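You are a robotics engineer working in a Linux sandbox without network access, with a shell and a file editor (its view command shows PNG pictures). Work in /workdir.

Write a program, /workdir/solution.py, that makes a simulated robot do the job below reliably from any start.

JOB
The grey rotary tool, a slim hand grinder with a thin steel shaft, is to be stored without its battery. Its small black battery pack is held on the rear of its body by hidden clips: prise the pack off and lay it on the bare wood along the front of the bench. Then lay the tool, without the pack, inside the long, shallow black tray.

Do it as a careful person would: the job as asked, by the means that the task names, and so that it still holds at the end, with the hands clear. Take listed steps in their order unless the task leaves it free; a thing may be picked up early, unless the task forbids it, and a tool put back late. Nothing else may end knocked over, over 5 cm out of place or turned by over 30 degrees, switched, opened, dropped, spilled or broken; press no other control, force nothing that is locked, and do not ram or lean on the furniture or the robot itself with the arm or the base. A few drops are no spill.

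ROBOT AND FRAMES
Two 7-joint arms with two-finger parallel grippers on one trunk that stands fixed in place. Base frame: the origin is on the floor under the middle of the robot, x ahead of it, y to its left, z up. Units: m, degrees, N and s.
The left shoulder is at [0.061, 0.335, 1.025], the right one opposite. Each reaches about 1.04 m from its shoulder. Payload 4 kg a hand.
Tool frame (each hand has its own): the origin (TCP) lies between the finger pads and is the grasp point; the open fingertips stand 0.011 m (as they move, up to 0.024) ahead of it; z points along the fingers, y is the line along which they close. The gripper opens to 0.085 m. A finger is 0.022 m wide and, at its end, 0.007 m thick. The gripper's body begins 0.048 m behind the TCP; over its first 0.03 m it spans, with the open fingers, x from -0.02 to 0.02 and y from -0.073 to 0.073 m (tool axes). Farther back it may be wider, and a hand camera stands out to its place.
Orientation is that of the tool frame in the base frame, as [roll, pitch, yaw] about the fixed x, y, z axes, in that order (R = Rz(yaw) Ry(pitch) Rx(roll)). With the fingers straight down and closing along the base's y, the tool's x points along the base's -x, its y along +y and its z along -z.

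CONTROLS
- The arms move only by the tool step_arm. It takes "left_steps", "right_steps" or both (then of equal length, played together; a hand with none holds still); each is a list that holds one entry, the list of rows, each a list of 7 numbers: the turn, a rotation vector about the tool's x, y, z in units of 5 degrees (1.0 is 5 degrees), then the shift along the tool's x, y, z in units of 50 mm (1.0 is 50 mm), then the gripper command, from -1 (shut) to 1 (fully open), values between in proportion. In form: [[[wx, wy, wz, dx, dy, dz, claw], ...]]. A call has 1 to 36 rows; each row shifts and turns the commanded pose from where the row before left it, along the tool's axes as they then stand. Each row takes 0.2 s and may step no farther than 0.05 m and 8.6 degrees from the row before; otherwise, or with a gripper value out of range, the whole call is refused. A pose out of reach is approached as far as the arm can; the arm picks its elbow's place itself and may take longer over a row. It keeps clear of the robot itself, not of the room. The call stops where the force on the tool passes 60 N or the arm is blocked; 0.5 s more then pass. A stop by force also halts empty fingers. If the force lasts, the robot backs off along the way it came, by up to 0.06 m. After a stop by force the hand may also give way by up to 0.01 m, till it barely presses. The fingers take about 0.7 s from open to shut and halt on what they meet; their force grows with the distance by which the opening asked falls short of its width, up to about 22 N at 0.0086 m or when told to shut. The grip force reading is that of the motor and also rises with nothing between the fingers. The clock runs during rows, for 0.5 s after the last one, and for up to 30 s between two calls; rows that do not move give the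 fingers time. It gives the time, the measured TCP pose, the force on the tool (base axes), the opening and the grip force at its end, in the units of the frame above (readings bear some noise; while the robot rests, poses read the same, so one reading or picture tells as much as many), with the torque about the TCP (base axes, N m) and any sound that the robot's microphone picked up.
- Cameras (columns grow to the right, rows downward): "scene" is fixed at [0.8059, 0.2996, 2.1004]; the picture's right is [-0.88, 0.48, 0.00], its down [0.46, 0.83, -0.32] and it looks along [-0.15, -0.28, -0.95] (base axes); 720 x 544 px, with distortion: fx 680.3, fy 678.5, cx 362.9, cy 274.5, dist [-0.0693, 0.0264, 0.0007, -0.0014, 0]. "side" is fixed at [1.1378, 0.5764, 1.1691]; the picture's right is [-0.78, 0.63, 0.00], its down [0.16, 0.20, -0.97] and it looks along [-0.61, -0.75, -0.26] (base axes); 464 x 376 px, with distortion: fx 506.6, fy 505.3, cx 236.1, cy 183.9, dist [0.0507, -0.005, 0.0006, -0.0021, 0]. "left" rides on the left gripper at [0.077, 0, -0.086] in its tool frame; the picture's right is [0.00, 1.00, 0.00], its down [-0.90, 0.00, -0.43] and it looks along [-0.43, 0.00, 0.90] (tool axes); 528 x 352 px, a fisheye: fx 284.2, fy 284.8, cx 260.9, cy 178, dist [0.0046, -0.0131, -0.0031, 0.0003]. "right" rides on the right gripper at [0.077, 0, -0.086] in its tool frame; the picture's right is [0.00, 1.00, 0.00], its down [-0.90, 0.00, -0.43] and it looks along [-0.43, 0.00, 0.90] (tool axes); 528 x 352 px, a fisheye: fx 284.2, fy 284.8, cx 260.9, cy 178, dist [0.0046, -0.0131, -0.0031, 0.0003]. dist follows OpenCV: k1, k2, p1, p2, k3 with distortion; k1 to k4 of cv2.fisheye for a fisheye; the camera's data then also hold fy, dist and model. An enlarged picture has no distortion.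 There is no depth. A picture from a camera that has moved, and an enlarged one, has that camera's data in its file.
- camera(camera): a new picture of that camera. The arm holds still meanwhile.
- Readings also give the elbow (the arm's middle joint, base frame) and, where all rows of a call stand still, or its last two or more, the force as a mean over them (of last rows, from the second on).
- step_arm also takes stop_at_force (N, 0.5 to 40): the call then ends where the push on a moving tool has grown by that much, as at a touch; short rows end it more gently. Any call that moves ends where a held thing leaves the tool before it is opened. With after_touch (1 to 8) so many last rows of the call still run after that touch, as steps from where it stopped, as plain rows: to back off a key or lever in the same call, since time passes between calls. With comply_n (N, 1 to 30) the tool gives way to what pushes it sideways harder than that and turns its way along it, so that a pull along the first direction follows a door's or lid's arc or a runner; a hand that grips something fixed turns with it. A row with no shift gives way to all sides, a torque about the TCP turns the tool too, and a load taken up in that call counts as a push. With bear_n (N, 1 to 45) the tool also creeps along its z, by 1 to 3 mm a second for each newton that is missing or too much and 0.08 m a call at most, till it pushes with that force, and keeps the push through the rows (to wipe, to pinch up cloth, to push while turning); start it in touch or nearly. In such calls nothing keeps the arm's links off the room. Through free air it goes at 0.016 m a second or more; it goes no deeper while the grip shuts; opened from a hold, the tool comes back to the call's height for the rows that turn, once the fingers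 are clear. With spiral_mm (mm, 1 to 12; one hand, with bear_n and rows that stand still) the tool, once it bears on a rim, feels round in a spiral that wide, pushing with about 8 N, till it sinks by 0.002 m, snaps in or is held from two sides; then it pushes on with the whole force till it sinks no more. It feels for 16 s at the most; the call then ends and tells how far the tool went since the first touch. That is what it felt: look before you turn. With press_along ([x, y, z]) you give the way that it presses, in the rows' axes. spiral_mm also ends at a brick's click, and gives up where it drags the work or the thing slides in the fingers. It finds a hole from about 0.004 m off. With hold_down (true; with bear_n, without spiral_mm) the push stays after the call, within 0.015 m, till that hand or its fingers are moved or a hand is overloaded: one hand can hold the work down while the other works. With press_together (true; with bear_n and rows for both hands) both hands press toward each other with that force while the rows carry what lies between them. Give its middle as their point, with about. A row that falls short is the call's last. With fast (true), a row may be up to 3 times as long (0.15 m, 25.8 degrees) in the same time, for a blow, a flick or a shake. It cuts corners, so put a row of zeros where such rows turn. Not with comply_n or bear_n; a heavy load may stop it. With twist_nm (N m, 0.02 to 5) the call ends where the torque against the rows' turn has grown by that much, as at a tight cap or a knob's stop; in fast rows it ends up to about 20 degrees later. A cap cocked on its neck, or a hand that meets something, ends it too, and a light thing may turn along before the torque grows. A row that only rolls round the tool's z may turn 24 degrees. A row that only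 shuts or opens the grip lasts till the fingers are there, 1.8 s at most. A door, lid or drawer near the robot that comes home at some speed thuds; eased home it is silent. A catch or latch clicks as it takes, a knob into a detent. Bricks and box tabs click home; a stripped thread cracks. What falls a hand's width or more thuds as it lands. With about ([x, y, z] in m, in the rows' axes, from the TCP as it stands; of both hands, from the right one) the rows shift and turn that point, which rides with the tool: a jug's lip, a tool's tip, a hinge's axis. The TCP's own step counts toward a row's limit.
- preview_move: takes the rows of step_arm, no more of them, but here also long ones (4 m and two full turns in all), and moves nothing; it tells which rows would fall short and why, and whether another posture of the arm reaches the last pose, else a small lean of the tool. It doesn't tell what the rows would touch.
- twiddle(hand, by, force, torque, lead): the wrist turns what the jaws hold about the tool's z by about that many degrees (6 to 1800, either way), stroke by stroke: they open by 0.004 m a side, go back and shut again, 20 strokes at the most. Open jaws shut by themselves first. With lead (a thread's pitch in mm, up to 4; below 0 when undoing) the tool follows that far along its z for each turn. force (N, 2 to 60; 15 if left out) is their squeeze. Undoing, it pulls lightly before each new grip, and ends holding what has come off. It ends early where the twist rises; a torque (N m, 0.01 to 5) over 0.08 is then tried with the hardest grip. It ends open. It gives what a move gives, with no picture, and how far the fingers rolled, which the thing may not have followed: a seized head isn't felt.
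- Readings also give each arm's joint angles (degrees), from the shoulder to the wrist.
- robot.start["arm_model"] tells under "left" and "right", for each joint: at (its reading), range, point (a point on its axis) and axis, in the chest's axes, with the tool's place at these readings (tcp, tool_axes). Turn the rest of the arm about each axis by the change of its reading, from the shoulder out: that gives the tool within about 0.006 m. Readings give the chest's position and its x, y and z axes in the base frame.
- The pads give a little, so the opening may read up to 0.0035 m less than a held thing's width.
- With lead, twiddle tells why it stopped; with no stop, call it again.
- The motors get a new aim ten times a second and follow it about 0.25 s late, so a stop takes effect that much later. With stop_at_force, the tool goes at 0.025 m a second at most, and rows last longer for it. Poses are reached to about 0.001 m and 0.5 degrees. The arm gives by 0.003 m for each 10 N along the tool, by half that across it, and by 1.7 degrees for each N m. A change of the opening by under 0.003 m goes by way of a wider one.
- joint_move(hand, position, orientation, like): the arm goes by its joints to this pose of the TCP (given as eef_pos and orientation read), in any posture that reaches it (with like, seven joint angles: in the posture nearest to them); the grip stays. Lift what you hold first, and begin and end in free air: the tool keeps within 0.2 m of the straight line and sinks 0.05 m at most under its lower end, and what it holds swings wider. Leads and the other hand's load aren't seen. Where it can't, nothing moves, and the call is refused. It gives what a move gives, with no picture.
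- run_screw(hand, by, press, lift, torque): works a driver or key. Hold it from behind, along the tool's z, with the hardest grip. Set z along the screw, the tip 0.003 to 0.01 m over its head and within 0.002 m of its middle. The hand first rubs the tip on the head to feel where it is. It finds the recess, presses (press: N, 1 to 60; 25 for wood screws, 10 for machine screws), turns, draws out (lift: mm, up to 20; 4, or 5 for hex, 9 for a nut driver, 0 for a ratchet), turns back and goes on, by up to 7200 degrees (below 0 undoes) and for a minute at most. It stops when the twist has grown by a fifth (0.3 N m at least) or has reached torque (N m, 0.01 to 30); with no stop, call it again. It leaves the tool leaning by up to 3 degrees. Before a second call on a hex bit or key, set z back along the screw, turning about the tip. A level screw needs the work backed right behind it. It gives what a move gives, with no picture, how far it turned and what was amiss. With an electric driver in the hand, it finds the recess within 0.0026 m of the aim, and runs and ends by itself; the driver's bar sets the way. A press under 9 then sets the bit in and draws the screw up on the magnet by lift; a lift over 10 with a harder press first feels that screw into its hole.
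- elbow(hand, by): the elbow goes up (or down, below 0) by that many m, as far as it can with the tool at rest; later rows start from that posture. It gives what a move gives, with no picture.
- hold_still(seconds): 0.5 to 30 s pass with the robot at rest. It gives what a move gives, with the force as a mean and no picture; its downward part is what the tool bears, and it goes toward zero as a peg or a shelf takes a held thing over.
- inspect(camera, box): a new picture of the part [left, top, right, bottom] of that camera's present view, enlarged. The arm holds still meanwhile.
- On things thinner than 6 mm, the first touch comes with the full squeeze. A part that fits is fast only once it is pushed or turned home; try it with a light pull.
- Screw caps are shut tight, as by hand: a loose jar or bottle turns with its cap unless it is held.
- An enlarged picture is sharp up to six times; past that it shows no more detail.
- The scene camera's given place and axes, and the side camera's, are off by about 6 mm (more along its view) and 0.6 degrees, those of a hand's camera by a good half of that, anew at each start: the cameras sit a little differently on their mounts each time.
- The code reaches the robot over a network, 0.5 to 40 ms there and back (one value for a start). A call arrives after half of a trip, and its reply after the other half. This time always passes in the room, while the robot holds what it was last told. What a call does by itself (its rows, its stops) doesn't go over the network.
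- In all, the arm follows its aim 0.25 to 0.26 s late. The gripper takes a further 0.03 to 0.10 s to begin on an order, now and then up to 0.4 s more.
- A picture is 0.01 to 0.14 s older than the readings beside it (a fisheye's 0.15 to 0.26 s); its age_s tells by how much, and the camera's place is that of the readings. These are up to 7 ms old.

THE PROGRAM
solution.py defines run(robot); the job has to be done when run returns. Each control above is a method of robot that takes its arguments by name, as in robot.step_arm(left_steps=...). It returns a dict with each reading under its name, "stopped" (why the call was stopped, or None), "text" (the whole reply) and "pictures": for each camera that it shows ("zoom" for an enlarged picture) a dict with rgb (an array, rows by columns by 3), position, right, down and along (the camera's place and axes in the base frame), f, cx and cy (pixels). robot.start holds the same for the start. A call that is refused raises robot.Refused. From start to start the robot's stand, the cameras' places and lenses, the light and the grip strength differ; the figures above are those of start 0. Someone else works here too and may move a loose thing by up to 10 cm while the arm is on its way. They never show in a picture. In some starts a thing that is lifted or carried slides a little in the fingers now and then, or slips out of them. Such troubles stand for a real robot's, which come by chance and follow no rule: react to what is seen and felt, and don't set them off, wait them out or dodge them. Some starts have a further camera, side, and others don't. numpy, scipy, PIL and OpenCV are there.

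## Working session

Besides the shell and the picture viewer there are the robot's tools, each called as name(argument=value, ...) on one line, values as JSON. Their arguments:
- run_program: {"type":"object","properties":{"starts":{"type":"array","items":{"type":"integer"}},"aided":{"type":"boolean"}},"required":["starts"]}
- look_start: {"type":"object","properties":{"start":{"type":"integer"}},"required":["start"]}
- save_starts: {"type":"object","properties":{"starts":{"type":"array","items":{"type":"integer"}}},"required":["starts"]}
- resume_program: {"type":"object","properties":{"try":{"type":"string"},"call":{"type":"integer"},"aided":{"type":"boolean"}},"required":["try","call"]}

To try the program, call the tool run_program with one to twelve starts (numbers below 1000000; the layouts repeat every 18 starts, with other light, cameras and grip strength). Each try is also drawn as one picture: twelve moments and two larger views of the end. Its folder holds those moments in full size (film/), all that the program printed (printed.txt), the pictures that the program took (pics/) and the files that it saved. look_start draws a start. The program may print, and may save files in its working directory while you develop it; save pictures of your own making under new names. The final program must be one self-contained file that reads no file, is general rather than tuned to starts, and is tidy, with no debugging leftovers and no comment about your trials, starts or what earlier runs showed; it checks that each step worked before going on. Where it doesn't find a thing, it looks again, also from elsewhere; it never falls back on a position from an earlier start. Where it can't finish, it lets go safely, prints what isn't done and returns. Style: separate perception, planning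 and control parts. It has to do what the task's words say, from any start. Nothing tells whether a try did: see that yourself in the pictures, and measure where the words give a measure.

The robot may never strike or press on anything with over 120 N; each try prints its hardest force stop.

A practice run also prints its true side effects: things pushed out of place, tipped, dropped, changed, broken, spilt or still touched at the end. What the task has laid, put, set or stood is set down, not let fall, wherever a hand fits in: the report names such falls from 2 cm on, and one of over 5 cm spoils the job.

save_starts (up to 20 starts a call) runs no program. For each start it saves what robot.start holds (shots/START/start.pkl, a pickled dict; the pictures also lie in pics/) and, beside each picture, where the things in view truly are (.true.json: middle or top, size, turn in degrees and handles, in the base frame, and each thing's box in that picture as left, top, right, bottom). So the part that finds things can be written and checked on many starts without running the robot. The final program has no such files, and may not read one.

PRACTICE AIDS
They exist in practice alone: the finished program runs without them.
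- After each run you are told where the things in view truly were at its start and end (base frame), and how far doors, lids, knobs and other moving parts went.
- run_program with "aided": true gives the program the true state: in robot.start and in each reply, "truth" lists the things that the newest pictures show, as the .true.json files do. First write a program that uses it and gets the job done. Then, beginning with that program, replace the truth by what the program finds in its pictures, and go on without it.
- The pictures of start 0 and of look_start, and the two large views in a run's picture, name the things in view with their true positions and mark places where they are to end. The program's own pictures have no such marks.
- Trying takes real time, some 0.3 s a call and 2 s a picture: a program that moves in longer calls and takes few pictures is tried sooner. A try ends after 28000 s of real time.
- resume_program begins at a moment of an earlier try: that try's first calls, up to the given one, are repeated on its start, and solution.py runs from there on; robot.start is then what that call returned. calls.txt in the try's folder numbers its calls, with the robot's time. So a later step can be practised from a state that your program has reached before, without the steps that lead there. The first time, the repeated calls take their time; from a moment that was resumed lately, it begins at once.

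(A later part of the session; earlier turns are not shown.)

```bash
cd /workdir; cat src/b_perception.py
```

```text
# ---------------------------------------------------------------------------------------- perception

class View:
    """A picture with its camera. Colours are measured against the wood's, whatever the light."""

    def __init__(self, picture, offset=np.zeros(3), hiders=()):
        self.eye = np.asarray(picture['position'], float) + offset
        self.axes = np.array([picture['right'], picture['down'], picture['along']], float)
        self.focal = np.array([picture['f'], picture.get('fy', picture['f'])])
        self.centre = np.array([picture['cx'], picture['cy']])
        self.dist = picture.get('dist')
        self.fisheye = picture.get('model') == 'fisheye'
        rgb = cv2.GaussianBlur(np.asarray(picture['rgb'], np.float32), (0, 0), 0.6)
        redness = np.clip(rgb[..., 0] - rgb[..., 2], 0, 255).astype(np.uint8)
        wood = redness >= cv2.threshold(redness, 0, 255, cv2.THRESH_OTSU)[0]
        warmth = np.log((rgb[..., 0] + 15) / (rgb[..., 2] + 15))
        warmth /= max(np.median(warmth[wood]), 0.3)
        light = np.log(rgb.mean(axis=2) + 10)
        light -= np.median(light[wood])
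        wood = np.clip((warmth - 0.42) / 0.45, 0, 1) * np.clip((light + 1.5) / 0.7, 0, 1)
        self.features = np.dstack([wood, light, warmth]).astype(np.float32)
        self.open = np.ones(light.shape, np.uint8)
        for parts, pose in hiders:
            for part in parts:
                self.blank(pose.apply(part.corners))

    def project(self, points):
        x, y, z = np.moveaxis((np.asarray(points, float) - self.eye) @ self.axes.T, -1, 0)
        k = self.dist
        if self.fisheye:
            radius = np.hypot(x, y) + 1e-12
            angle = np.arctan2(radius, z)
            square = np.minimum(angle * angle, 2.0)
            scale = angle * (1 + square * (k[0] + square * (k[1] + square * (k[2] + square * k[3])))) / radius
            a, b = x * scale, y * scale
        else:
            a, b = x / np.maximum(z, 1e-3), y / np.maximum(z, 1e-3)
            if k is not None:
                square = np.minimum(a * a + b * b, 1.0)
                scale = 1 + square * (k[0] + square * (k[1] + square * k[4]))
                cross = np.clip(2 * a * b, -1, 1)
                a, b = (a * scale + k[2] * cross + k[3] * (square + 2 * np.minimum(a * a, 1)),
                        b * scale + k[3] * cross + k[2] * (square + 2 * np.minimum(b * b, 1)))
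        return np.clip(np.stack([a, b], axis=-1) * self.focal + self.centre, -9999, 9999).astype(np.float32)

    def blank(self, corners):
        """Leave out the pixels that a convex part covers."""
        between = (corners[:, None] + corners[None]).reshape(-1, 3) / 2
        ahead = between[(between - self.eye) @ self.axes[2] > 0.01]
        if len(ahead) > 2:
            cv2.fillConvexPoly(self.open, cv2.convexHull(np.round(self.project(ahead)).astype(np.int32)), 0)

    def sample(self, image, grid):
        return cv2.remap(image, self.project(grid), None, cv2.INTER_LINEAR, borderMode=cv2.BORDER_REPLICATE)

    def sees(self, grid):
        return cv2.remap(self.open, self.project(grid), None, cv2.INTER_NEAREST, borderValue=0) > 0

    def pixel_size(self, point):
        return np.linalg.norm(point - self.eye) / self.focal[0]

    def from_above(self, frame, xs, ys):
        """The features on a grid in the frame's plane, where that grid is seen, and its points."""
        grid = frame.apply(np.stack(np.broadcast_arrays(xs[:, None], ys[None], 0.0), axis=-1))
        return self.sample(self.features, grid), self.sees(grid), grid


def edge_rating(view, shape, pose, reach):
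    """A function that rates, up to 1, how plainly the shape's edges show at poses near this one."""
    pixel = view.pixel_size(pose.place)
    reach = max(reach, 1.3 * pixel)
    image = cv2.GaussianBlur(view.features, (0, 0), 0.45 * reach / pixel) if reach > 2 * pixel else view.features
    pairs, tones, weights = shape.edges(pose.local(view.eye), reach)
    seen = view.sees(pose.apply(pairs)).all(axis=0)
    if not seen.any():
        return lambda at: 0.0
    weights = weights[seen] / max(weights[seen].sum(), 0.5 * weights.sum())
    pairs, tones = pairs[:, seen], tones[seen]

    def rate(at):
        inside, outside = view.sample(image, at.apply(pairs))
        wood, light, warmth = (outside - inside).T
        shade = -tones * light / 0.7 - (tones == BRIGHT) * (1 - inside[:, 0]) * warmth / 0.3
        return float(weights @ np.tanh(1.3 * np.maximum(wood, shade)))
    return rate


COARSE, FINE = (0.008, 0.004), (0.002, 0.001)


def fit(view, shape, pose, reaches=COARSE + FINE, free=('shift', 'turn')):
    """Move the pose till the shape's edges match the picture's; returns it with its rating."""
    span, none, rating = shape.size.max() / 2, np.zeros(3), 0.0
    for reach in reaches:
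        rate = edge_rating(view, shape, pose, reach)
        along = unit(pose.axes[:, 0] * (1, 1, 0))
        across = np.cross(UP, along)
        kinds = {'shift': [(along, none), (across, none)], 'turn': [(none, UP / span)],
                 'depth': [((view.eye - pose.place) / span, none)], 'rise': [(none, 3 * across / span)]}
        moves = np.array([np.ravel(move) for kind in free for move in kinds[kind]])

        def posed(values, start=pose, moves=moves):
            step = values @ moves
            return Pose(start.place + step[:3], rotation(step[3:]) @ start.axes)

        simplex = np.vstack([np.zeros(len(moves)), reach * np.eye(len(moves))])
        best = minimize(lambda values: -rate(posed(values)), simplex[0], method='Nelder-Mead',
                        options={'initial_simplex': simplex, 'xatol': reach / 10, 'fatol': 1})
        pose, rating = posed(best.x), -best.fun
    return pose, rating


def blobs(image, seen, grid, size, rim, count):
    """The best places and headings for a bar of this size that stands out of a map from its rim."""
    cell = np.linalg.norm(grid[1, 0] - grid[0, 0])
    base = np.degrees(np.arctan2(*(grid[1, 0] - grid[0, 0])[1::-1]))
    steps = np.arange(-int((size[0] / 2 + rim) / cell) - 2, int((size[0] / 2 + rim) / cell) + 3) * cell
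    offsets = np.stack(np.broadcast_arrays(steps[:, None], steps[None], 0.0), axis=-1)
    signed = ((image - 0.5) * seen).astype(np.float32)
    headings, responses = np.arange(0, 180, 7.5), []
    for heading in headings:
        beyond = (np.abs(offsets @ turn('z', heading))[..., :2] - np.array(size[:2]) / 2).max(axis=-1)
        inner, outer = beyond < 0, (beyond > 0.3 * rim) & (beyond < rim)
        kernel = inner / inner.sum() - outer / outer.sum()
        responses.append(cv2.filter2D(signed, -1, kernel, borderType=cv2.BORDER_CONSTANT))
    best, which = np.max(responses, axis=0), np.argmax(responses, axis=0)
    found = []
    for _ in range(count):
        cell_index = np.unravel_index(np.argmax(best), best.shape)
        if best[cell_index] < 0.15:
            break
        found.append((best[cell_index], Pose.lying(grid[cell_index], base + headings[which[cell_index]])))
        best[np.linalg.norm(grid - grid[cell_index], axis=-1) < size[0] / 3] = 0
    return found


def bench_map(view, bench, height, cell):
    """The bare wood and its borders from above, at this height over the bench."""
    return view.from_above(bench.frame.moved(height * UP), np.arange(-0.12, bench.depth + 0.15, cell),
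                           np.arange(-0.8, 0.8, cell))


def best_thing(fits, least):
    """The best of the fits, each a shape with a pose and a rating, if it is rated highly enough."""
    shape, pose, rating = max(fits, key=lambda result: result[2], default=(None, None, 0))
    return Thing(shape, pose) if rating > least else None


def find_tray_at_any_height(view):
    """The tray on a surface of unknown height: its known size tells how far away it is."""
    guesses = []
    for height in np.arange(0.5, min(view.eye[2] - 0.15, 1.25), 0.05):
        features, seen, grid = view.from_above(Pose(height * UP), np.arange(0.3, 1.2, 0.008),
                                               np.arange(-0.8, 0.8, 0.008))
        guesses += blobs(1 - features[..., 0], seen, grid, TRAY.size, 0.03, 1)
    guesses.sort(key=lambda guess: -guess[0])
    return best_thing([(TRAY, *fit(view, TRAY, pose, (0.016,) + COARSE + FINE[:1], ('shift', 'turn', 'depth')))
                       for _, pose in guesses[:2]], 0.5)


def find_bench(view, top):
    """The front edge of the wood, and how far the wood reaches from there."""
    xs, ys = np.arange(0.3, 1.3, 0.002), np.arange(-0.7, 0.7, 0.01)
    features, seen, _ = view.from_above(Pose(top * UP), xs, ys)
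    wood = ((features[..., 0] > 0.5) & seen).astype(np.uint8)
    wood = cv2.morphologyEx(wood, cv2.MORPH_OPEN, np.ones((9, 3), np.uint8))
    runs = []
    for column, y in enumerate(ys):
        changes = np.flatnonzero(np.diff(wood[:, column]))
        if len(changes) > 1 and changes[0] > 3 and seen[changes[0] - 3, column]:
            runs.append((y, xs[changes[0]], xs[changes[1]]))
    if len(runs) < 12:
        return None
    y, front, back = np.array(runs).T
    slope, offset = siegelslopes(front, y)
    on_edge = np.abs(front - slope * y - offset) < 0.005
    depths = (back - front)[on_edge & (back - front > 0.15)]
    if on_edge.mean() < 0.5 or len(depths) < 5:
        return None
    return Bench(Pose.lying((offset, 0, top), -np.degrees(np.arctan(slope))), float(np.median(depths)))


def refine_bench(view, bench, top):
    """The bench at its measured height, with the edges of the wood where a close view shows them."""
    frame = bench.frame.moved((top - bench.top) * UP)
    xs = np.arange(-0.05, bench.depth + 0.06, 0.001)
    features, seen, _ = view.from_above(frame, xs, bench.along(view.eye) + np.arange(-0.25, 0.25, 0.004))
    wood = (features[..., 0] > 0.5).astype(int)
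    steps = np.diff(wood, axis=0) * (seen[1:] & seen[:-1])

    def edge(expected, sign):
        rows, _ = np.nonzero((sign * steps > 0) & (np.abs(xs[1:] - expected) < 0.045)[:, None])
        votes = np.convolve(np.bincount(rows, minlength=len(xs)), np.ones(5), 'same')
        return xs[np.argmax(votes)] if votes.max() >= 8 else expected

    front = edge(0.0, 1)
    return Bench(frame.moved(front * frame.axes[:, 0]), edge(front + bench.depth, -1) - front)


def find_tray(view, scene):
    features, seen, grid = bench_map(view, scene.bench, TRAY.size[2] / 2, 0.006)
    known = scene.tray.pose
    guesses = [pose for _, pose in blobs(1 - features[..., 0], seen, grid, TRAY.size, 0.03, 2)]
    guesses.append(known.moved((grid[0, 0, 2] - known.place[2]) * UP))
    fits = [(TRAY, *fit(view, TRAY, pose, COARSE + FINE[:1])) for pose in guesses]
    return best_thing([one for one in fits if 0 < scene.bench.inboard(one[1].place) < scene.bench.depth], 0.45)


def resting(tool, scene):
    """The tool's pose, at this place and heading, when it rests on the wood, the tray's floor or its rim."""
    xs = np.arange(TOOL_REAR, TOOL_TIP, 0.003)
    axis = Pose.lying(tool.place, tool.heading).apply(xs[:, None] * (1, 0, 0))
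    beyond = (np.abs(scene.tray.pose.local(axis))[:, :2] - TRAY_INSIDE).max(axis=1)
    ground = np.select([beyond < 0, beyond < 0.006], [TRAY_FLOOR, TRAY.size[2]], 0.0)
    needed = scene.bench.top + ground + np.interp(xs, *TOOL_PROFILE.T)
    slopes = np.linspace(-0.3, 0.3, 241)
    heights = (needed[None] - slopes[:, None] * xs[None]).max(axis=1)
    lowest = np.argmin(heights)
    return Pose.lying((*tool.place[:2], heights[lowest]), tool.heading, np.degrees(np.arctan(slopes[lowest])))


def tool_guesses(view, scene):
    """The two likeliest rough poses: of grey bars in the picture, either way round, and the last one known."""
    features, seen, grid = bench_map(view, scene.bench, 1.4 * TOOL_RADIUS, 0.004)
    grey = (1 - features[..., 0]) * np.clip((features[..., 1] + 0.8) / 0.5, 0, 1)
    guesses = [pose @ Pose((0, 0, 0), turn('z', about)) @ Pose((0.008, 0, 0))
               for _, pose in blobs(grey, seen, grid, (0.15, 0.03), 0.016, 3) for about in (0, 180)]
    if scene.tool:
        guesses.append(scene.tool.pose)
    rough = sorted((fit(view, TOOL, resting(pose, scene), COARSE) for pose in guesses), key=lambda one: -one[1])
    return [pose for pose, _ in rough[:2]]


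def find_tool(view, scene):
    fits = []
    for pose in tool_guesses(view, scene):
        pose, _ = fit(view, TOOL, resting(pose, scene), (COARSE[1], FINE[0]))
        fits.append((TOOL, *fit(view, TOOL, resting(pose, scene), FINE)))
    return best_thing(fits, 0.47)


def find_tool_at_any_height(view, scene):
    """The tool with its distance taken from its known size, which tells the height of the bench."""
    return best_thing([(TOOL, *fit(view, TOOL, pose, free=('shift', 'turn', 'depth')))
                       for pose in tool_guesses(view, scene)], 0.55)


def find_held_tool(view, expected):
    """The tool in the fingers, where it may have slid or swivelled a little."""
    pose, _ = fit(view, TOOL, expected, COARSE[1:], ('shift',))
    tool = best_thing([(TOOL, *fit(view, TOOL, pose, (0.003,) + FINE, ('shift', 'depth', 'rise')))], 0.45)
    return tool if tool and tool.pose.near(expected, 0.025, 15) else None


def find_seated_pack(view, scene):
    """The pack where it sits on the tool, or None if its seat is bare."""
    seat = scene.tool.pose @ SEAT
    pose, rating = fit(view, SEATED_PACK, seat, (0.003, 0.0015))
    return Thing(SEATED_PACK, pose) if rating > 0.4 and pose.near(seat, 0.012, 25) else None


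def find_loose_pack(view, scene):
    """The pack on the wood, on whichever of its faces it lies."""
    features, seen, grid = view.from_above(scene.bench.frame.moved(0.01 * UP),
                                           np.arange(0.002, scene.bench.depth, 0.003), np.arange(-0.8, 0.8, 0.003))
    dark = (1 - features[..., 0]) * np.clip(-features[..., 1] / 0.6, 0, 1)
    seen &= (distance_to_tray(grid, scene.tray) > 0.015) & (distance_to_tool(grid, scene.tool) > 0.004)
    seen &= unit(view.eye - grid)[..., 2] > 0.55
    rough = []
    for _, guess in blobs(dark, seen, grid, (0.032, 0.02), 0.012, 3):
        for shape, quarter in product(LOOSE_PACKS, (0, 90)):
            start = Pose.lying((*guess.place[:2], scene.bench.top + shape.size[2] / 2), guess.heading + quarter)
            rough.append((shape, *fit(view, shape, start, COARSE[1:])))
    rough.sort(key=lambda one: -one[2])
    fits = [(shape, *fit(view, shape, pose, FINE)) for shape, pose, _ in rough[:6]]
    return best_thing([one for one in fits if distance_to_tool(one[1].place, scene.tool) > 0.002
                       and distance_to_tray(one[1].place, scene.tray) > 0.004], 0.55)


def is_bare_wood(view, place):
    offsets = np.linspace(-0.03, 0.03, 9)
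    features, seen, _ = view.from_above(Pose(place), offsets, offsets)
    return seen.all() and features[..., 0].min() > 0.5


def camera_offset(picture, hand, opening):
    """How far the hand's camera sits from its stated place, in the hand's frame, judged by the fingertips."""
    view, tips = View(picture), open_fingertips(opening)
    pose, _ = fit(view, Shape(tips, 0.001), hand, (0.004, 0.002, 0.001, 0.0005), ('shift', 'depth'))
    plainest = min(edge_rating(view, Shape([tip], 0.001), pose, 0.001)(pose) for tip in tips)
    offset = -hand.local(pose.place)
    return offset if plainest > 0.19 and np.linalg.norm(offset) < 0.016 else None


def tool_margin(scene):
    """How far the tool stays inside the tray's rim, at the point where it comes nearest."""
    ends = scene.tray.pose.local(scene.tool.pose.apply(TOOL_PROFILE[:, :1] * (1, 0, 0)))
    return min((TRAY_INSIDE[0] - np.abs(ends[:, 0])).min(),
               (TRAY_INSIDE[1] - np.abs(ends[:, 1]) - TOOL_PROFILE[:, 1]).min() + 0.008)


def pack_on_wood(scene):
    return (0.02 < scene.bench.inboard(scene.pack.pose.place) < scene.bench.depth - 0.02
            and distance_to_tray(scene.pack.pose.place, scene.tray) > 0.02)
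```

```bash
cd /workdir; cat src/c_planning.py src/d_control.py
```

```text
# ------------------------------------------------------------------------------------------ planning

FULL_OPENING = 0.085
HOVER = 0.055           # height over a grasp at which the hand stops for a last look
CLUTTER = 0.06          # height allowed for whatever stands behind the bare wood
HOLD_APPROACH = 0.07
HOLD_OPENING = 0.068


def leaning(degrees):
    """The hand pointing down and this far toward +x, with its camera on the +x side."""
    return turn('y', -degrees) @ np.diag([1.0, -1.0, -1.0])


# The holding hand takes the tool's rear from behind, camera down, which leaves room above the pack.
HOLD = Pose((-0.059, 0, 0.004), leaning(70) @ turn('z', 180))


class Arm:
    """What one arm can reach."""

    def __init__(self, name, start):
        model = start['arm_model'][name]
        joints = np.array(model['point'])
        self.name = name
        self.shoulder = np.array(start['chest position']) + joints[1] @ np.array(start['chest axes'])
        self.length = np.linalg.norm(joints[3] - joints[1]) + np.linalg.norm(joints[5] - joints[3])
        self.wrist = np.array([0, 0, -np.linalg.norm(model['tcp'] - joints[5])])
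        self.roll_sign = np.sign(np.dot(model['axis'][6], model['tool_axes'][2]))
        self.side = np.sign(self.shoulder[1])

    def stretch(self, pose):
        return np.linalg.norm(pose.apply(self.wrist) - self.shoulder) / self.length

    def reaches(self, *poses):
        return all(0.45 < self.stretch(pose) < 0.985
                   and pose.axes[:, 2] @ unit((pose.apply(self.wrist) - self.shoulder) * (1, 1, 0)) > -0.2
                   for pose in poses)

    def bearing(self, place):
        return np.degrees(np.arctan2(*(place - self.shoulder)[1::-1]))


@dataclass
class Grasp:
    """The hand's pose in a thing's frame, the thing's width there, and the opening to come in with."""
    arm: Arm
    grip: Pose
    width: float
    opening: float


def skyline(points, scene, margin, skip=None):
    """The height of whatever lies under these points or within the margin, apart from the thing to skip."""
    inboard, rim = scene.bench.inboard(points), distance_to_tray(points, scene.tray)
    height = scene.bench.top + np.select(
        [inboard > scene.bench.depth + 0.025, rim < -0.006 - margin, rim < margin, inboard > -margin],
        [CLUTTER, TRAY_FLOOR, TRAY.size[2], 0.0], -1.0)
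    boxes = [] if scene.seated or scene.pack is None else [scene.pack]
    if scene.tool and scene.tool is not skip:
        x = np.clip(scene.tool.pose.local(points)[..., 0], TOOL_REAR, TOOL_TIP)
        back = scene.tool.pose.place[2] + x * scene.tool.pose.axes[2, 0] + np.interp(x, *TOOL_PROFILE.T)
        back += 0.006 * (np.abs(x - TOOL_SWITCH.corners[:, 0].mean()) < 0.007 + margin)
        height = np.where(distance_to_tool(points, scene.tool) < margin, np.maximum(height, back), height)
    if scene.tool and scene.seated:
        boxes.append(Thing(SEATED_PACK, scene.tool.pose @ SEAT))
    for box in boxes:
        if box is not skip:
            over = (np.abs(box.pose.local(points)) - box.shape.size / 2)[..., :2].max(axis=-1) < margin
            height = np.where(over, np.maximum(height, box.pose.place[2] + box.shape.size[2] / 2), height)
    return height


@lru_cache(maxsize=None)
def hand_points(opening_mm):
    shares = np.array([0, 0.2, 0.4])[:, None, None, None]
    return np.vstack([(part.corners[:, None] * (1 - shares) + part.corners[None] * shares).reshape(-1, 3)
                      for part in hand_parts(opening_mm)])


def clearance(pose, opening, scene, margin=0.002, skip=None):
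    """How far the hand stays above everything on the bench."""
    points = pose.apply(hand_points(round(1000 * opening)))
    return (points[:, 2] - skyline(points, scene, margin, skip)).min()


def has_room(arm, pose, width, opening, scene, thing):
    """Whether the hand can get to this pose from above, and open and shut there on the thing."""
    return (arm.reaches(pose, pose.moved(0.03 * UP))
            and all(clearance(pose, gap, scene, skip=thing) > 0.0015 for gap in np.linspace(opening, width, 3)))


def grip_at(lean, depth, width):
    """The leaning hand with its pads about the origin, their lowest corner this far below it."""
    sine, cosine = np.sin(np.radians(lean)), np.cos(np.radians(lean))
    return Pose((-0.012 * sine, 0, fingertip_reach(width) * cosine + 0.011 * sine - depth), leaning(lean))


def viewpoint(arm, place, heading, distance=0.26):
    """A pose from which the hand's camera looks at this place, from as nearly above as the arm allows."""
    bearing = arm.bearing(place)
    headings = [(abs(wrap(heading - bearing)) / 20, heading), (12, bearing)]
    options = sorted((tilt + cost, tilt, toward) for cost, toward in headings for tilt in (0, 10, 20, 30, 40))
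    for _, tilt, toward in options:
        axes = turn('z', toward) @ leaning(25.5 + tilt)
        eye = place - distance * turn('z', toward) @ leaning(tilt)[:, 2]
        pose = Pose(eye - axes @ (0.077, 0, -0.086), axes)
        if arm.reaches(pose):
            return pose
    return None


def parking(arm):
    return Pose(arm.shoulder + (0.33, 0.06 * arm.side, 0.1), leaning(15))


def between(start, end, step, degrees):
    count = max(np.linalg.norm(end.place - start.place) / step, np.linalg.norm(start.turn_to(end)) / np.radians(degrees))
    return [start.toward(end, share) for share in np.linspace(0, 1, int(count) + 2)[1:]]


def routes(arm, start, end, wrist_roll, opening, scene):
    """Paths through free air, best first: the hand rolls the way that its last joint has room for."""
    axis = np.cross(start.axes[:, 2], end.axes[:, 2])
    swing = unit(axis) * np.arctan2(np.linalg.norm(axis), start.axes[:, 2] @ end.axes[:, 2])
    twist = Pose((0, 0, 0), (rotation(swing) @ start.axes).T @ end.axes).heading
    twists = sorted((twist, twist - 360 * np.sign(twist)),
                    key=lambda angle: abs(wrist_roll + arm.roll_sign * angle) + abs(angle) / 3)
    for twist, lift in product(twists, (None, 0.0, 0.05, 0.12)):
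        ends = [start, end]
        if lift is not None:
            level = max(start.place[2], end.place[2]) + lift
            ends = [pose.moved((level - pose.place[2]) * UP) for pose in ends]
        shift = ends[1].place - ends[0].place
        count = int(max(np.linalg.norm(shift) / 0.04, np.hypot(np.degrees(np.linalg.norm(swing)), twist) / 8)) + 1
        across = [Pose(ends[0].place + share * shift, rotation(share * swing) @ start.axes @ turn('z', share * twist))
                  for share in np.linspace(0, 1, count + 1)[1:]]
        if scene is not None:
            least = min(0.015, *(clearance(pose, opening, scene, 0.01) for pose in (start, end))) - 0.001
            if any(clearance(pose, opening, scene, 0.01) < least for pose in across):
                continue
        yield across if lift is None else between(start, ends[0], 0.04, 8) + across + between(ends[1], end, 0.04, 8)


def carry_path(scene, thing, end, gap):
    """The thing's poses till it hangs over the end: just above what lies ahead, and short of the clutter."""
    if thing.shape is TOOL:
        xs = np.linspace(TOOL_REAR, TOOL_TIP, 45)
        underside = np.column_stack([xs, 0 * xs, -np.interp(xs, *TOOL_PROFILE.T)])
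    else:
        underside = thing.shape.parts[0].corners
    poses, heights = [], []
    for pose in between(thing.pose, end, 0.02, 5):
        overshoot = scene.bench.inboard(pose.apply(underside)).max() - scene.bench.depth - 0.015
        poses.append(pose.moved(-max(overshoot, 0) * scene.bench.frame.axes[:, 0]))
        points = poses[-1].apply(underside)
        margin = 0.03 if thing.shape is TOOL else 0.015
        heights.append(pose.place[2] + (skyline(points, scene, margin, thing) - points[:, 2]).max() + gap)
    heights = np.maximum.accumulate(heights[::-1])[::-1]
    lifted = thing.pose.moved(max(heights[0] - thing.pose.place[2], gap) * UP)
    return [lifted] + [pose.moved((height - pose.place[2]) * UP) for pose, height in zip(poses, heights)]


def hold_poses(tool):
    """Where the holding hand waits behind the tool, and where it holds it."""
    hold = Pose.lying(tool.place, tool.heading) @ HOLD
    return hold @ Pose((0, 0, -HOLD_APPROACH)), hold


def can_hold(arm, tool, scene):
    wait, hold = hold_poses(tool)
    return (abs(tool.rise) < 1.5 and arm.reaches(wait, hold)
            and all(clearance(pose, HOLD_OPENING, scene, 0.008, scene.tool) > 0.001
                    or clearance(pose, HOLD_OPENING, scene, 0.002, scene.tool) > 0.001 and pose is hold
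                    for pose in (wait, hold)))


def plan_prising(arm, pack):
    """The most upright grasp on the seated pack that the arm can make."""
    for lean in (3, 6, 9, 12):
        grip = grip_at(lean, 0.0055, 0.02)
        if arm.reaches((pack @ grip).moved(0.04 * UP)) and arm.stretch(pack @ grip) < 0.955:
            return Grasp(arm, grip, 0.02, 0.04)
    return None


def work_poses(holder, worker, scene):
    """Where the tool can lie for both hands to work on it, best first: at the edge, turned to keep its tip
    over the wood, with the pack well inboard and clear of the tray."""
    bench, options = scene.bench, []
    axis = np.linspace(TOOL_REAR, TOOL_TIP, 12)[:, None] * (1, 0, 0)
    for along in np.arange(-0.45, 0.45, 0.01):
        pose = bench.frame @ Pose.lying((0.015, along, TOOL_RADIUS), -25 * holder.side) @ Pose((-TOOL_REAR, 0, 0))
        prising = plan_prising(worker, pose @ SEAT)
        if not (prising and holder.reaches(*hold_poses(pose))):
            continue
        if distance_to_tray(pose.apply(axis), scene.tray).min() < 0.1:
            continue
        if not scene.seated and scene.pack and distance_to_tool(scene.pack.pose.place, Thing(TOOL, pose)) < 0.07:
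            continue
        strain = max(worker.stretch(pose @ SEAT @ grip_at(8, 0, 0.02)), holder.stretch(pose @ grip_at(45, 0, TOOL_WIDTH)))
        options.append((strain + 0.3 * np.linalg.norm(pose.place - scene.tool.pose.place), pose))
    return [pose for _, pose in sorted(options, key=lambda option: option[0])]


def tray_poses(scene):
    """The tool's possible poses in the tray, in the tray's frame, each with a cost."""
    floor = TRAY_FLOOR + TOOL_RADIUS - TRAY.size[2] / 2
    return [(2.5 * abs(skew), Pose.lying((0, 0, floor), about + skew) @ Pose(-TOOL_MIDDLE))
            for about in (0, 180) for skew in (0, -5, 5)]


def rolled(tool, degrees):
    """The eight-sided tool turned about its axis, still resting on the same surface."""
    return (tool @ Pose((0, 0, 0), turn('x', degrees))).moved(0.0014 * min(abs(degrees) / 16, 1) * UP)


def in_fingers(hand, tool):
    """The hand's pose in the frame of the tool that it holds: the pads centre the tool and square it up."""
    seen = hand.inverse() @ tool
    forward = unit(seen.axes[:, 0] * (1, 0, 1))
    sideways = np.array([0, np.sign(seen.axes[1, 1]), 0])
    return Pose(seen.place * (1, 0, 1), np.column_stack([forward, sideways, np.cross(forward, sideways)])).inverse()


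def plan_transfer(arms, scene, ends):
    """The hand and grasp that best bring the tool to one of the ends, each a cost with a pose.
    Returns the grasp and the tool's pose as it is to be set down."""
    tool, options = scene.tool, []
    rolls = (0, -8, 8, -16, 16) + (() if scene.seated else (-24, 24))
    placings = sorted(((cost + abs(roll) + abs(wrap(end.heading - tool.pose.heading)) / 5, rolled(end, roll))
                       for cost, end in ends for roll in rolls), key=lambda placing: placing[0])
    for arm, about, lean in product(arms, (0, 180), (45, 30, 15)):
        for depth in (0.009, 0.005, 0.001, -0.002):
            grip = Pose((0.002, 0, 0), turn('z', about)) @ grip_at(lean, depth, TOOL_WIDTH)
            picks = ((roll, opening, Pose((0, 0, 0), turn('x', roll)) @ grip) for roll in rolls for opening in (0.066, 0.05))
            pick = next((pick for pick in picks
                         if has_room(arm, tool.pose @ pick[2], TOOL_WIDTH, pick[1], scene, tool)), None)
            placing = pick and next((placing for placing in placings
                                     if has_room(arm, placing[1] @ grip, TOOL_WIDTH, 0.048, scene, tool)), None)
            if placing:
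                cost = placing[0] + 1.5 * abs(pick[0]) + (45 - lean) / 3 + about / 9 - 1500 * depth - 300 * pick[1]
                options.append((cost, Grasp(arm, pick[2], TOOL_WIDTH, pick[1]), placing[1]))
                break
    return min(options, key=lambda option: option[0])[1:] if options else (None, None)


def plan_pack_grasp(arms, scene):
    """The most natural grasp on the loose pack for which the fingers have room."""
    pack, options = scene.pack, []
    depth = min(pack.shape.size[2] / 2 - 0.003, 0.007)
    for arm, quarter, lean, aside, slack in product(arms, (0, 90, 180, 270), (0, 12, 25, 40),
                                                    (0, -0.006, 0.006), (0.02, 0.01)):
        width = pack.shape.size[0 if quarter % 180 else 1]
        awkward = abs(wrap(pack.pose.heading + quarter - arm.bearing(pack.pose.place)))
        if awkward < 115:
            grip = Pose((0, 0, 0), turn('z', quarter)) @ grip_at(lean, depth, width).moved((aside, 0, 0))
            cost = awkward / 4 + abs(lean - 12) / 2 + 500 * width + 2000 * abs(aside) - 1500 * slack
            options.append((cost, Grasp(arm, grip, width, width + slack)))
    options.sort(key=lambda option: option[0])
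    return next((grasp for _, grasp in options
                 if has_room(grasp.arm, pack.pose @ grasp.grip, grasp.width, grasp.opening, scene, pack)), None)


def plan_pack_spot(grasp, pack, scene, view):
    """The pack's pose on bare wood, inboard of the edge and out of the way of the tool and the tray."""
    bench, options = scene.bench, []
    tool_at, pack_at = bench.along(scene.tool.pose.place), bench.along(pack.pose.place)
    away = np.sign(tool_at - bench.along(scene.tray.pose.place))
    for inboard, shift in product(np.arange(0.05, bench.depth - 0.06, 0.01), np.arange(-0.36, 0.36, 0.02)):
        place = bench.frame.apply((inboard, pack_at + shift, 0))
        pose = Pose.lying(place + pack.shape.size[2] / 2 * UP, pack.pose.heading)
        room = min(distance_to_tool(place, scene.tool), distance_to_tray(place, scene.tray))
        if room > 0.06 and grasp.arm.reaches((pose @ grasp.grip).moved(0.03 * UP)):
            in_the_way = away * (pack_at + shift - tool_at) < 0
            cost = np.linalg.norm(place - pack.pose.place) - 2 * min(room, 0.14) - 2 * min(inboard, 0.1) + in_the_way
            options.append((cost, place, pose))
    options.sort(key=lambda option: option[0])
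    return next((pose for _, place, pose in options if is_bare_wood(view, place)), None)


# ------------------------------------------------------------------------------------------- control

class Setback(Exception):
    """A step didn't go as planned."""


def required(value, complaint):
    if value is None:
        raise Setback(complaint)
    return value


class Body:
    """The robot's controls, its latest readings, and its two hands."""

    def __init__(self, robot):
        self.robot, self.readings = robot, robot.start
        self.hands = {name: Hand(self, Arm(name, robot.start)) for name in ('left', 'right')}

    def ask(self, control, **arguments):
        try:
            return getattr(self.robot, control)(**arguments)
        except self.robot.Refused as refusal:
            raise Setback(f'{control} was refused: {refusal}') from refusal

    def act(self, control, **arguments):
        """Make a move, and check afterwards that each hand still holds what it held."""
        self.readings = self.ask(control, **arguments)
        for hand in self.hands.values():
            if hand.held_width and hand.opening < hand.held_width - 0.004:
                hand.held_width = None
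                raise Setback(f'what the {hand.arm.name} hand held has slipped out')
        return self.readings

    def picture(self, camera):
        return self.ask('camera', camera=camera)['pictures'][camera]

    def view(self, picture, offset=np.zeros(3)):
        """The picture without the parts that the hands cover."""
        return View(picture, offset, [(hand_parts(round(1000 * hand.opening)), hand.pose) for hand in self.hands.values()])


class Hand:
    def __init__(self, body, arm):
        self.body, self.arm = body, arm
        self.asked_opening = FULL_OPENING
        self.held_width = None
        self.camera_offset = None

    def reading(self, name):
        return self.body.readings[f'{self.arm.name}_{name}']

    @property
    def pose(self):
        return Pose(self.reading('eef_pos'), Rotation.from_euler('xyz', self.reading('orientation'), degrees=True).as_matrix())

    @property
    def opening(self):
        return self.reading('grip_width')

    def view(self):
        offset = np.zeros(3) if self.camera_offset is None else self.pose.axes @ self.camera_offset
        return self.body.view(self.body.picture(self.arm.name), offset)

    def calibrate(self):
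        self.camera_offset = camera_offset(self.body.picture(self.arm.name), self.pose, self.opening)

    def steps(self, rows):
        """The argument of step_arm for rows of a turn in radians and a shift in metres."""
        claw = float(np.clip(2 * self.asked_opening / FULL_OPENING - 1, -1, 1))
        rows = [[*(np.degrees(row[:3]) / 5).tolist(), *(np.asarray(row[3:]) / 0.05).tolist(), claw] for row in rows]
        return {f'{self.arm.name}_steps': [rows]}

    def rows_through(self, path):
        return [np.r_[before.turn_to(after), before.local(after.place)] for before, after in zip([self.pose] + path, path)]

    def follow(self, path, **options):
        """Go through closely spaced poses. Returns why the robot stopped short, or None."""
        rows = self.rows_through(path) + [np.zeros(6)]
        for first in range(0, len(rows), 36):
            stopped = self.body.act('step_arm', **self.steps(rows[first:first + 36]), **options)['stopped']
            if stopped:
                return stopped
        return None

    def go_through(self, path):
        stopped = self.follow(path)
        if stopped and 'left the tool' in stopped:
            self.body.act('hold_still', seconds=1.0)
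            nearest = int(np.argmin([np.linalg.norm(np.r_[10 * (pose.place - self.pose.place), self.pose.turn_to(pose)])
                                     for pose in path]))
            stopped = self.follow(between(self.pose, path[nearest], 0.02, 5) + path[nearest + 1:])
        if stopped or not self.pose.near(path[-1], 0.008, 3):
            raise Setback(f'the {self.arm.name} hand did not get there: {stopped or "out of reach"}')

    def move(self, *ends, step=0.03, degrees=6):
        """Go in straight lines through the ends."""
        self.go_through([pose for start, end in zip((self.pose,) + ends, ends) for pose in between(start, end, step, degrees)])

    def feel_toward(self, end, force):
        """Go slowly, stopping at a touch. Returns how far short of the end the hand is."""
        self.follow(between(self.pose, end, 0.02, 4), stop_at_force=force)
        return np.linalg.norm(self.pose.place - end.place)

    def can_follow(self, path):
        stride = len(path) // 30 + 1
        rows = self.rows_through(path[::-1][::stride][::-1])
        return 'fall short' not in self.body.ask('preview_move', **self.steps(rows))['text']

    def travel(self, end, opening, scene):
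        """Take the empty hand through free air, changing the arm's posture if no direct route will do."""
        self.asked_opening = opening
        if self.pose.near(end, 0.002, 1) and abs(self.opening - opening) < 0.004:
            return
        for path in routes(self.arm, self.pose, end, self.reading('joint angles')[6], FULL_OPENING, scene):
            if self.can_follow(path):
                return self.go_through(path)
        level = parking(self.arm).place[2]
        self.follow(between(self.pose, self.pose.moved(max(level - self.pose.place[2], 0) * UP), 0.04, 8))
        above = end.moved(max(level - end.place[2], 0) * UP)
        while self.arm.stretch(above) > 0.95:
            above = above.moved(0.01 * unit((self.arm.shoulder - above.place) * (1, 1, 0)))
        self.body.act('joint_move', hand=self.arm.name, position=above.place.tolist(),
                      orientation=Rotation.from_matrix(above.axes).as_euler('xyz', degrees=True).tolist())
        self.move(end.moved((above.place[2] - end.place[2]) / 2 * UP), end)

    def set_opening(self, opening):
        self.asked_opening, self.held_width = opening, None
        self.body.act('step_arm', **self.steps([np.zeros(6)] * 3))

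    def shut_on(self, width):
        self.set_opening(0.0)
        found = self.opening
        if abs(found - width) > 0.005:
            self.set_opening(max(found, width) + 0.015)
            raise Setback(f'the {self.arm.name} hand shut to {found:.3f} m, not on {width:.3f} m')
        self.held_width = found

    def prise(self):
        """Lever what the fingers hold about its front lower edge and lift it, a little at a time, till it is free."""
        start, resting_force = self.pose, self.mean_force([])
        for _ in range(14):
            force = self.mean_force([np.array([0, np.radians(0.5), 0, 0, 0, -0.00125])], about=[0.016, 0, 0.025])
            pull = np.linalg.norm(force - resting_force)
            if 'pop' in self.body.readings['text'] or (self.pose.place[2] > start.place[2] + 0.008 and pull < 2):
                return
            if pull > 25:
                break
        self.move(start)
        raise Setback('the pack did not come off')

    def mean_force(self, rows, **options):
        readings = self.body.act('step_arm', **self.steps(rows + [np.zeros(6)] * 2), **options)
        return np.array(readings.get(f'{self.arm.name}_mean force', self.reading('wrist_force')))

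    def set_down(self, expected, force):
        """Lower what is held till it touches, which has to be at about the expected height."""
        below = expected.moved(-0.008 * UP)
        short = self.feel_toward(below, force)
        if short > 0.022:
            self.move(self.pose.moved(0.01 * UP))
            raise Setback('what was being set down met something too early')

    def release(self):
        """Open, and back away: straight up, or backward if the hand lies nearly level."""
        if self.held_width:
            self.set_opening(self.held_width + 0.015)
        pose = self.pose
        away = -HOLD_APPROACH * pose.axes[:, 2] if pose.axes[2, 2] > -0.45 else HOVER * UP - 0.03 * pose.axes[:, 2] * (1, 1, 0)
        first = pose.moved(away * (1, 1, 1) if pose.axes[2, 2] > -0.45 else 0.03 * UP)
        self.follow(between(pose, first, 0.02, 5) + between(first, pose.moved(away), 0.03, 5))
```

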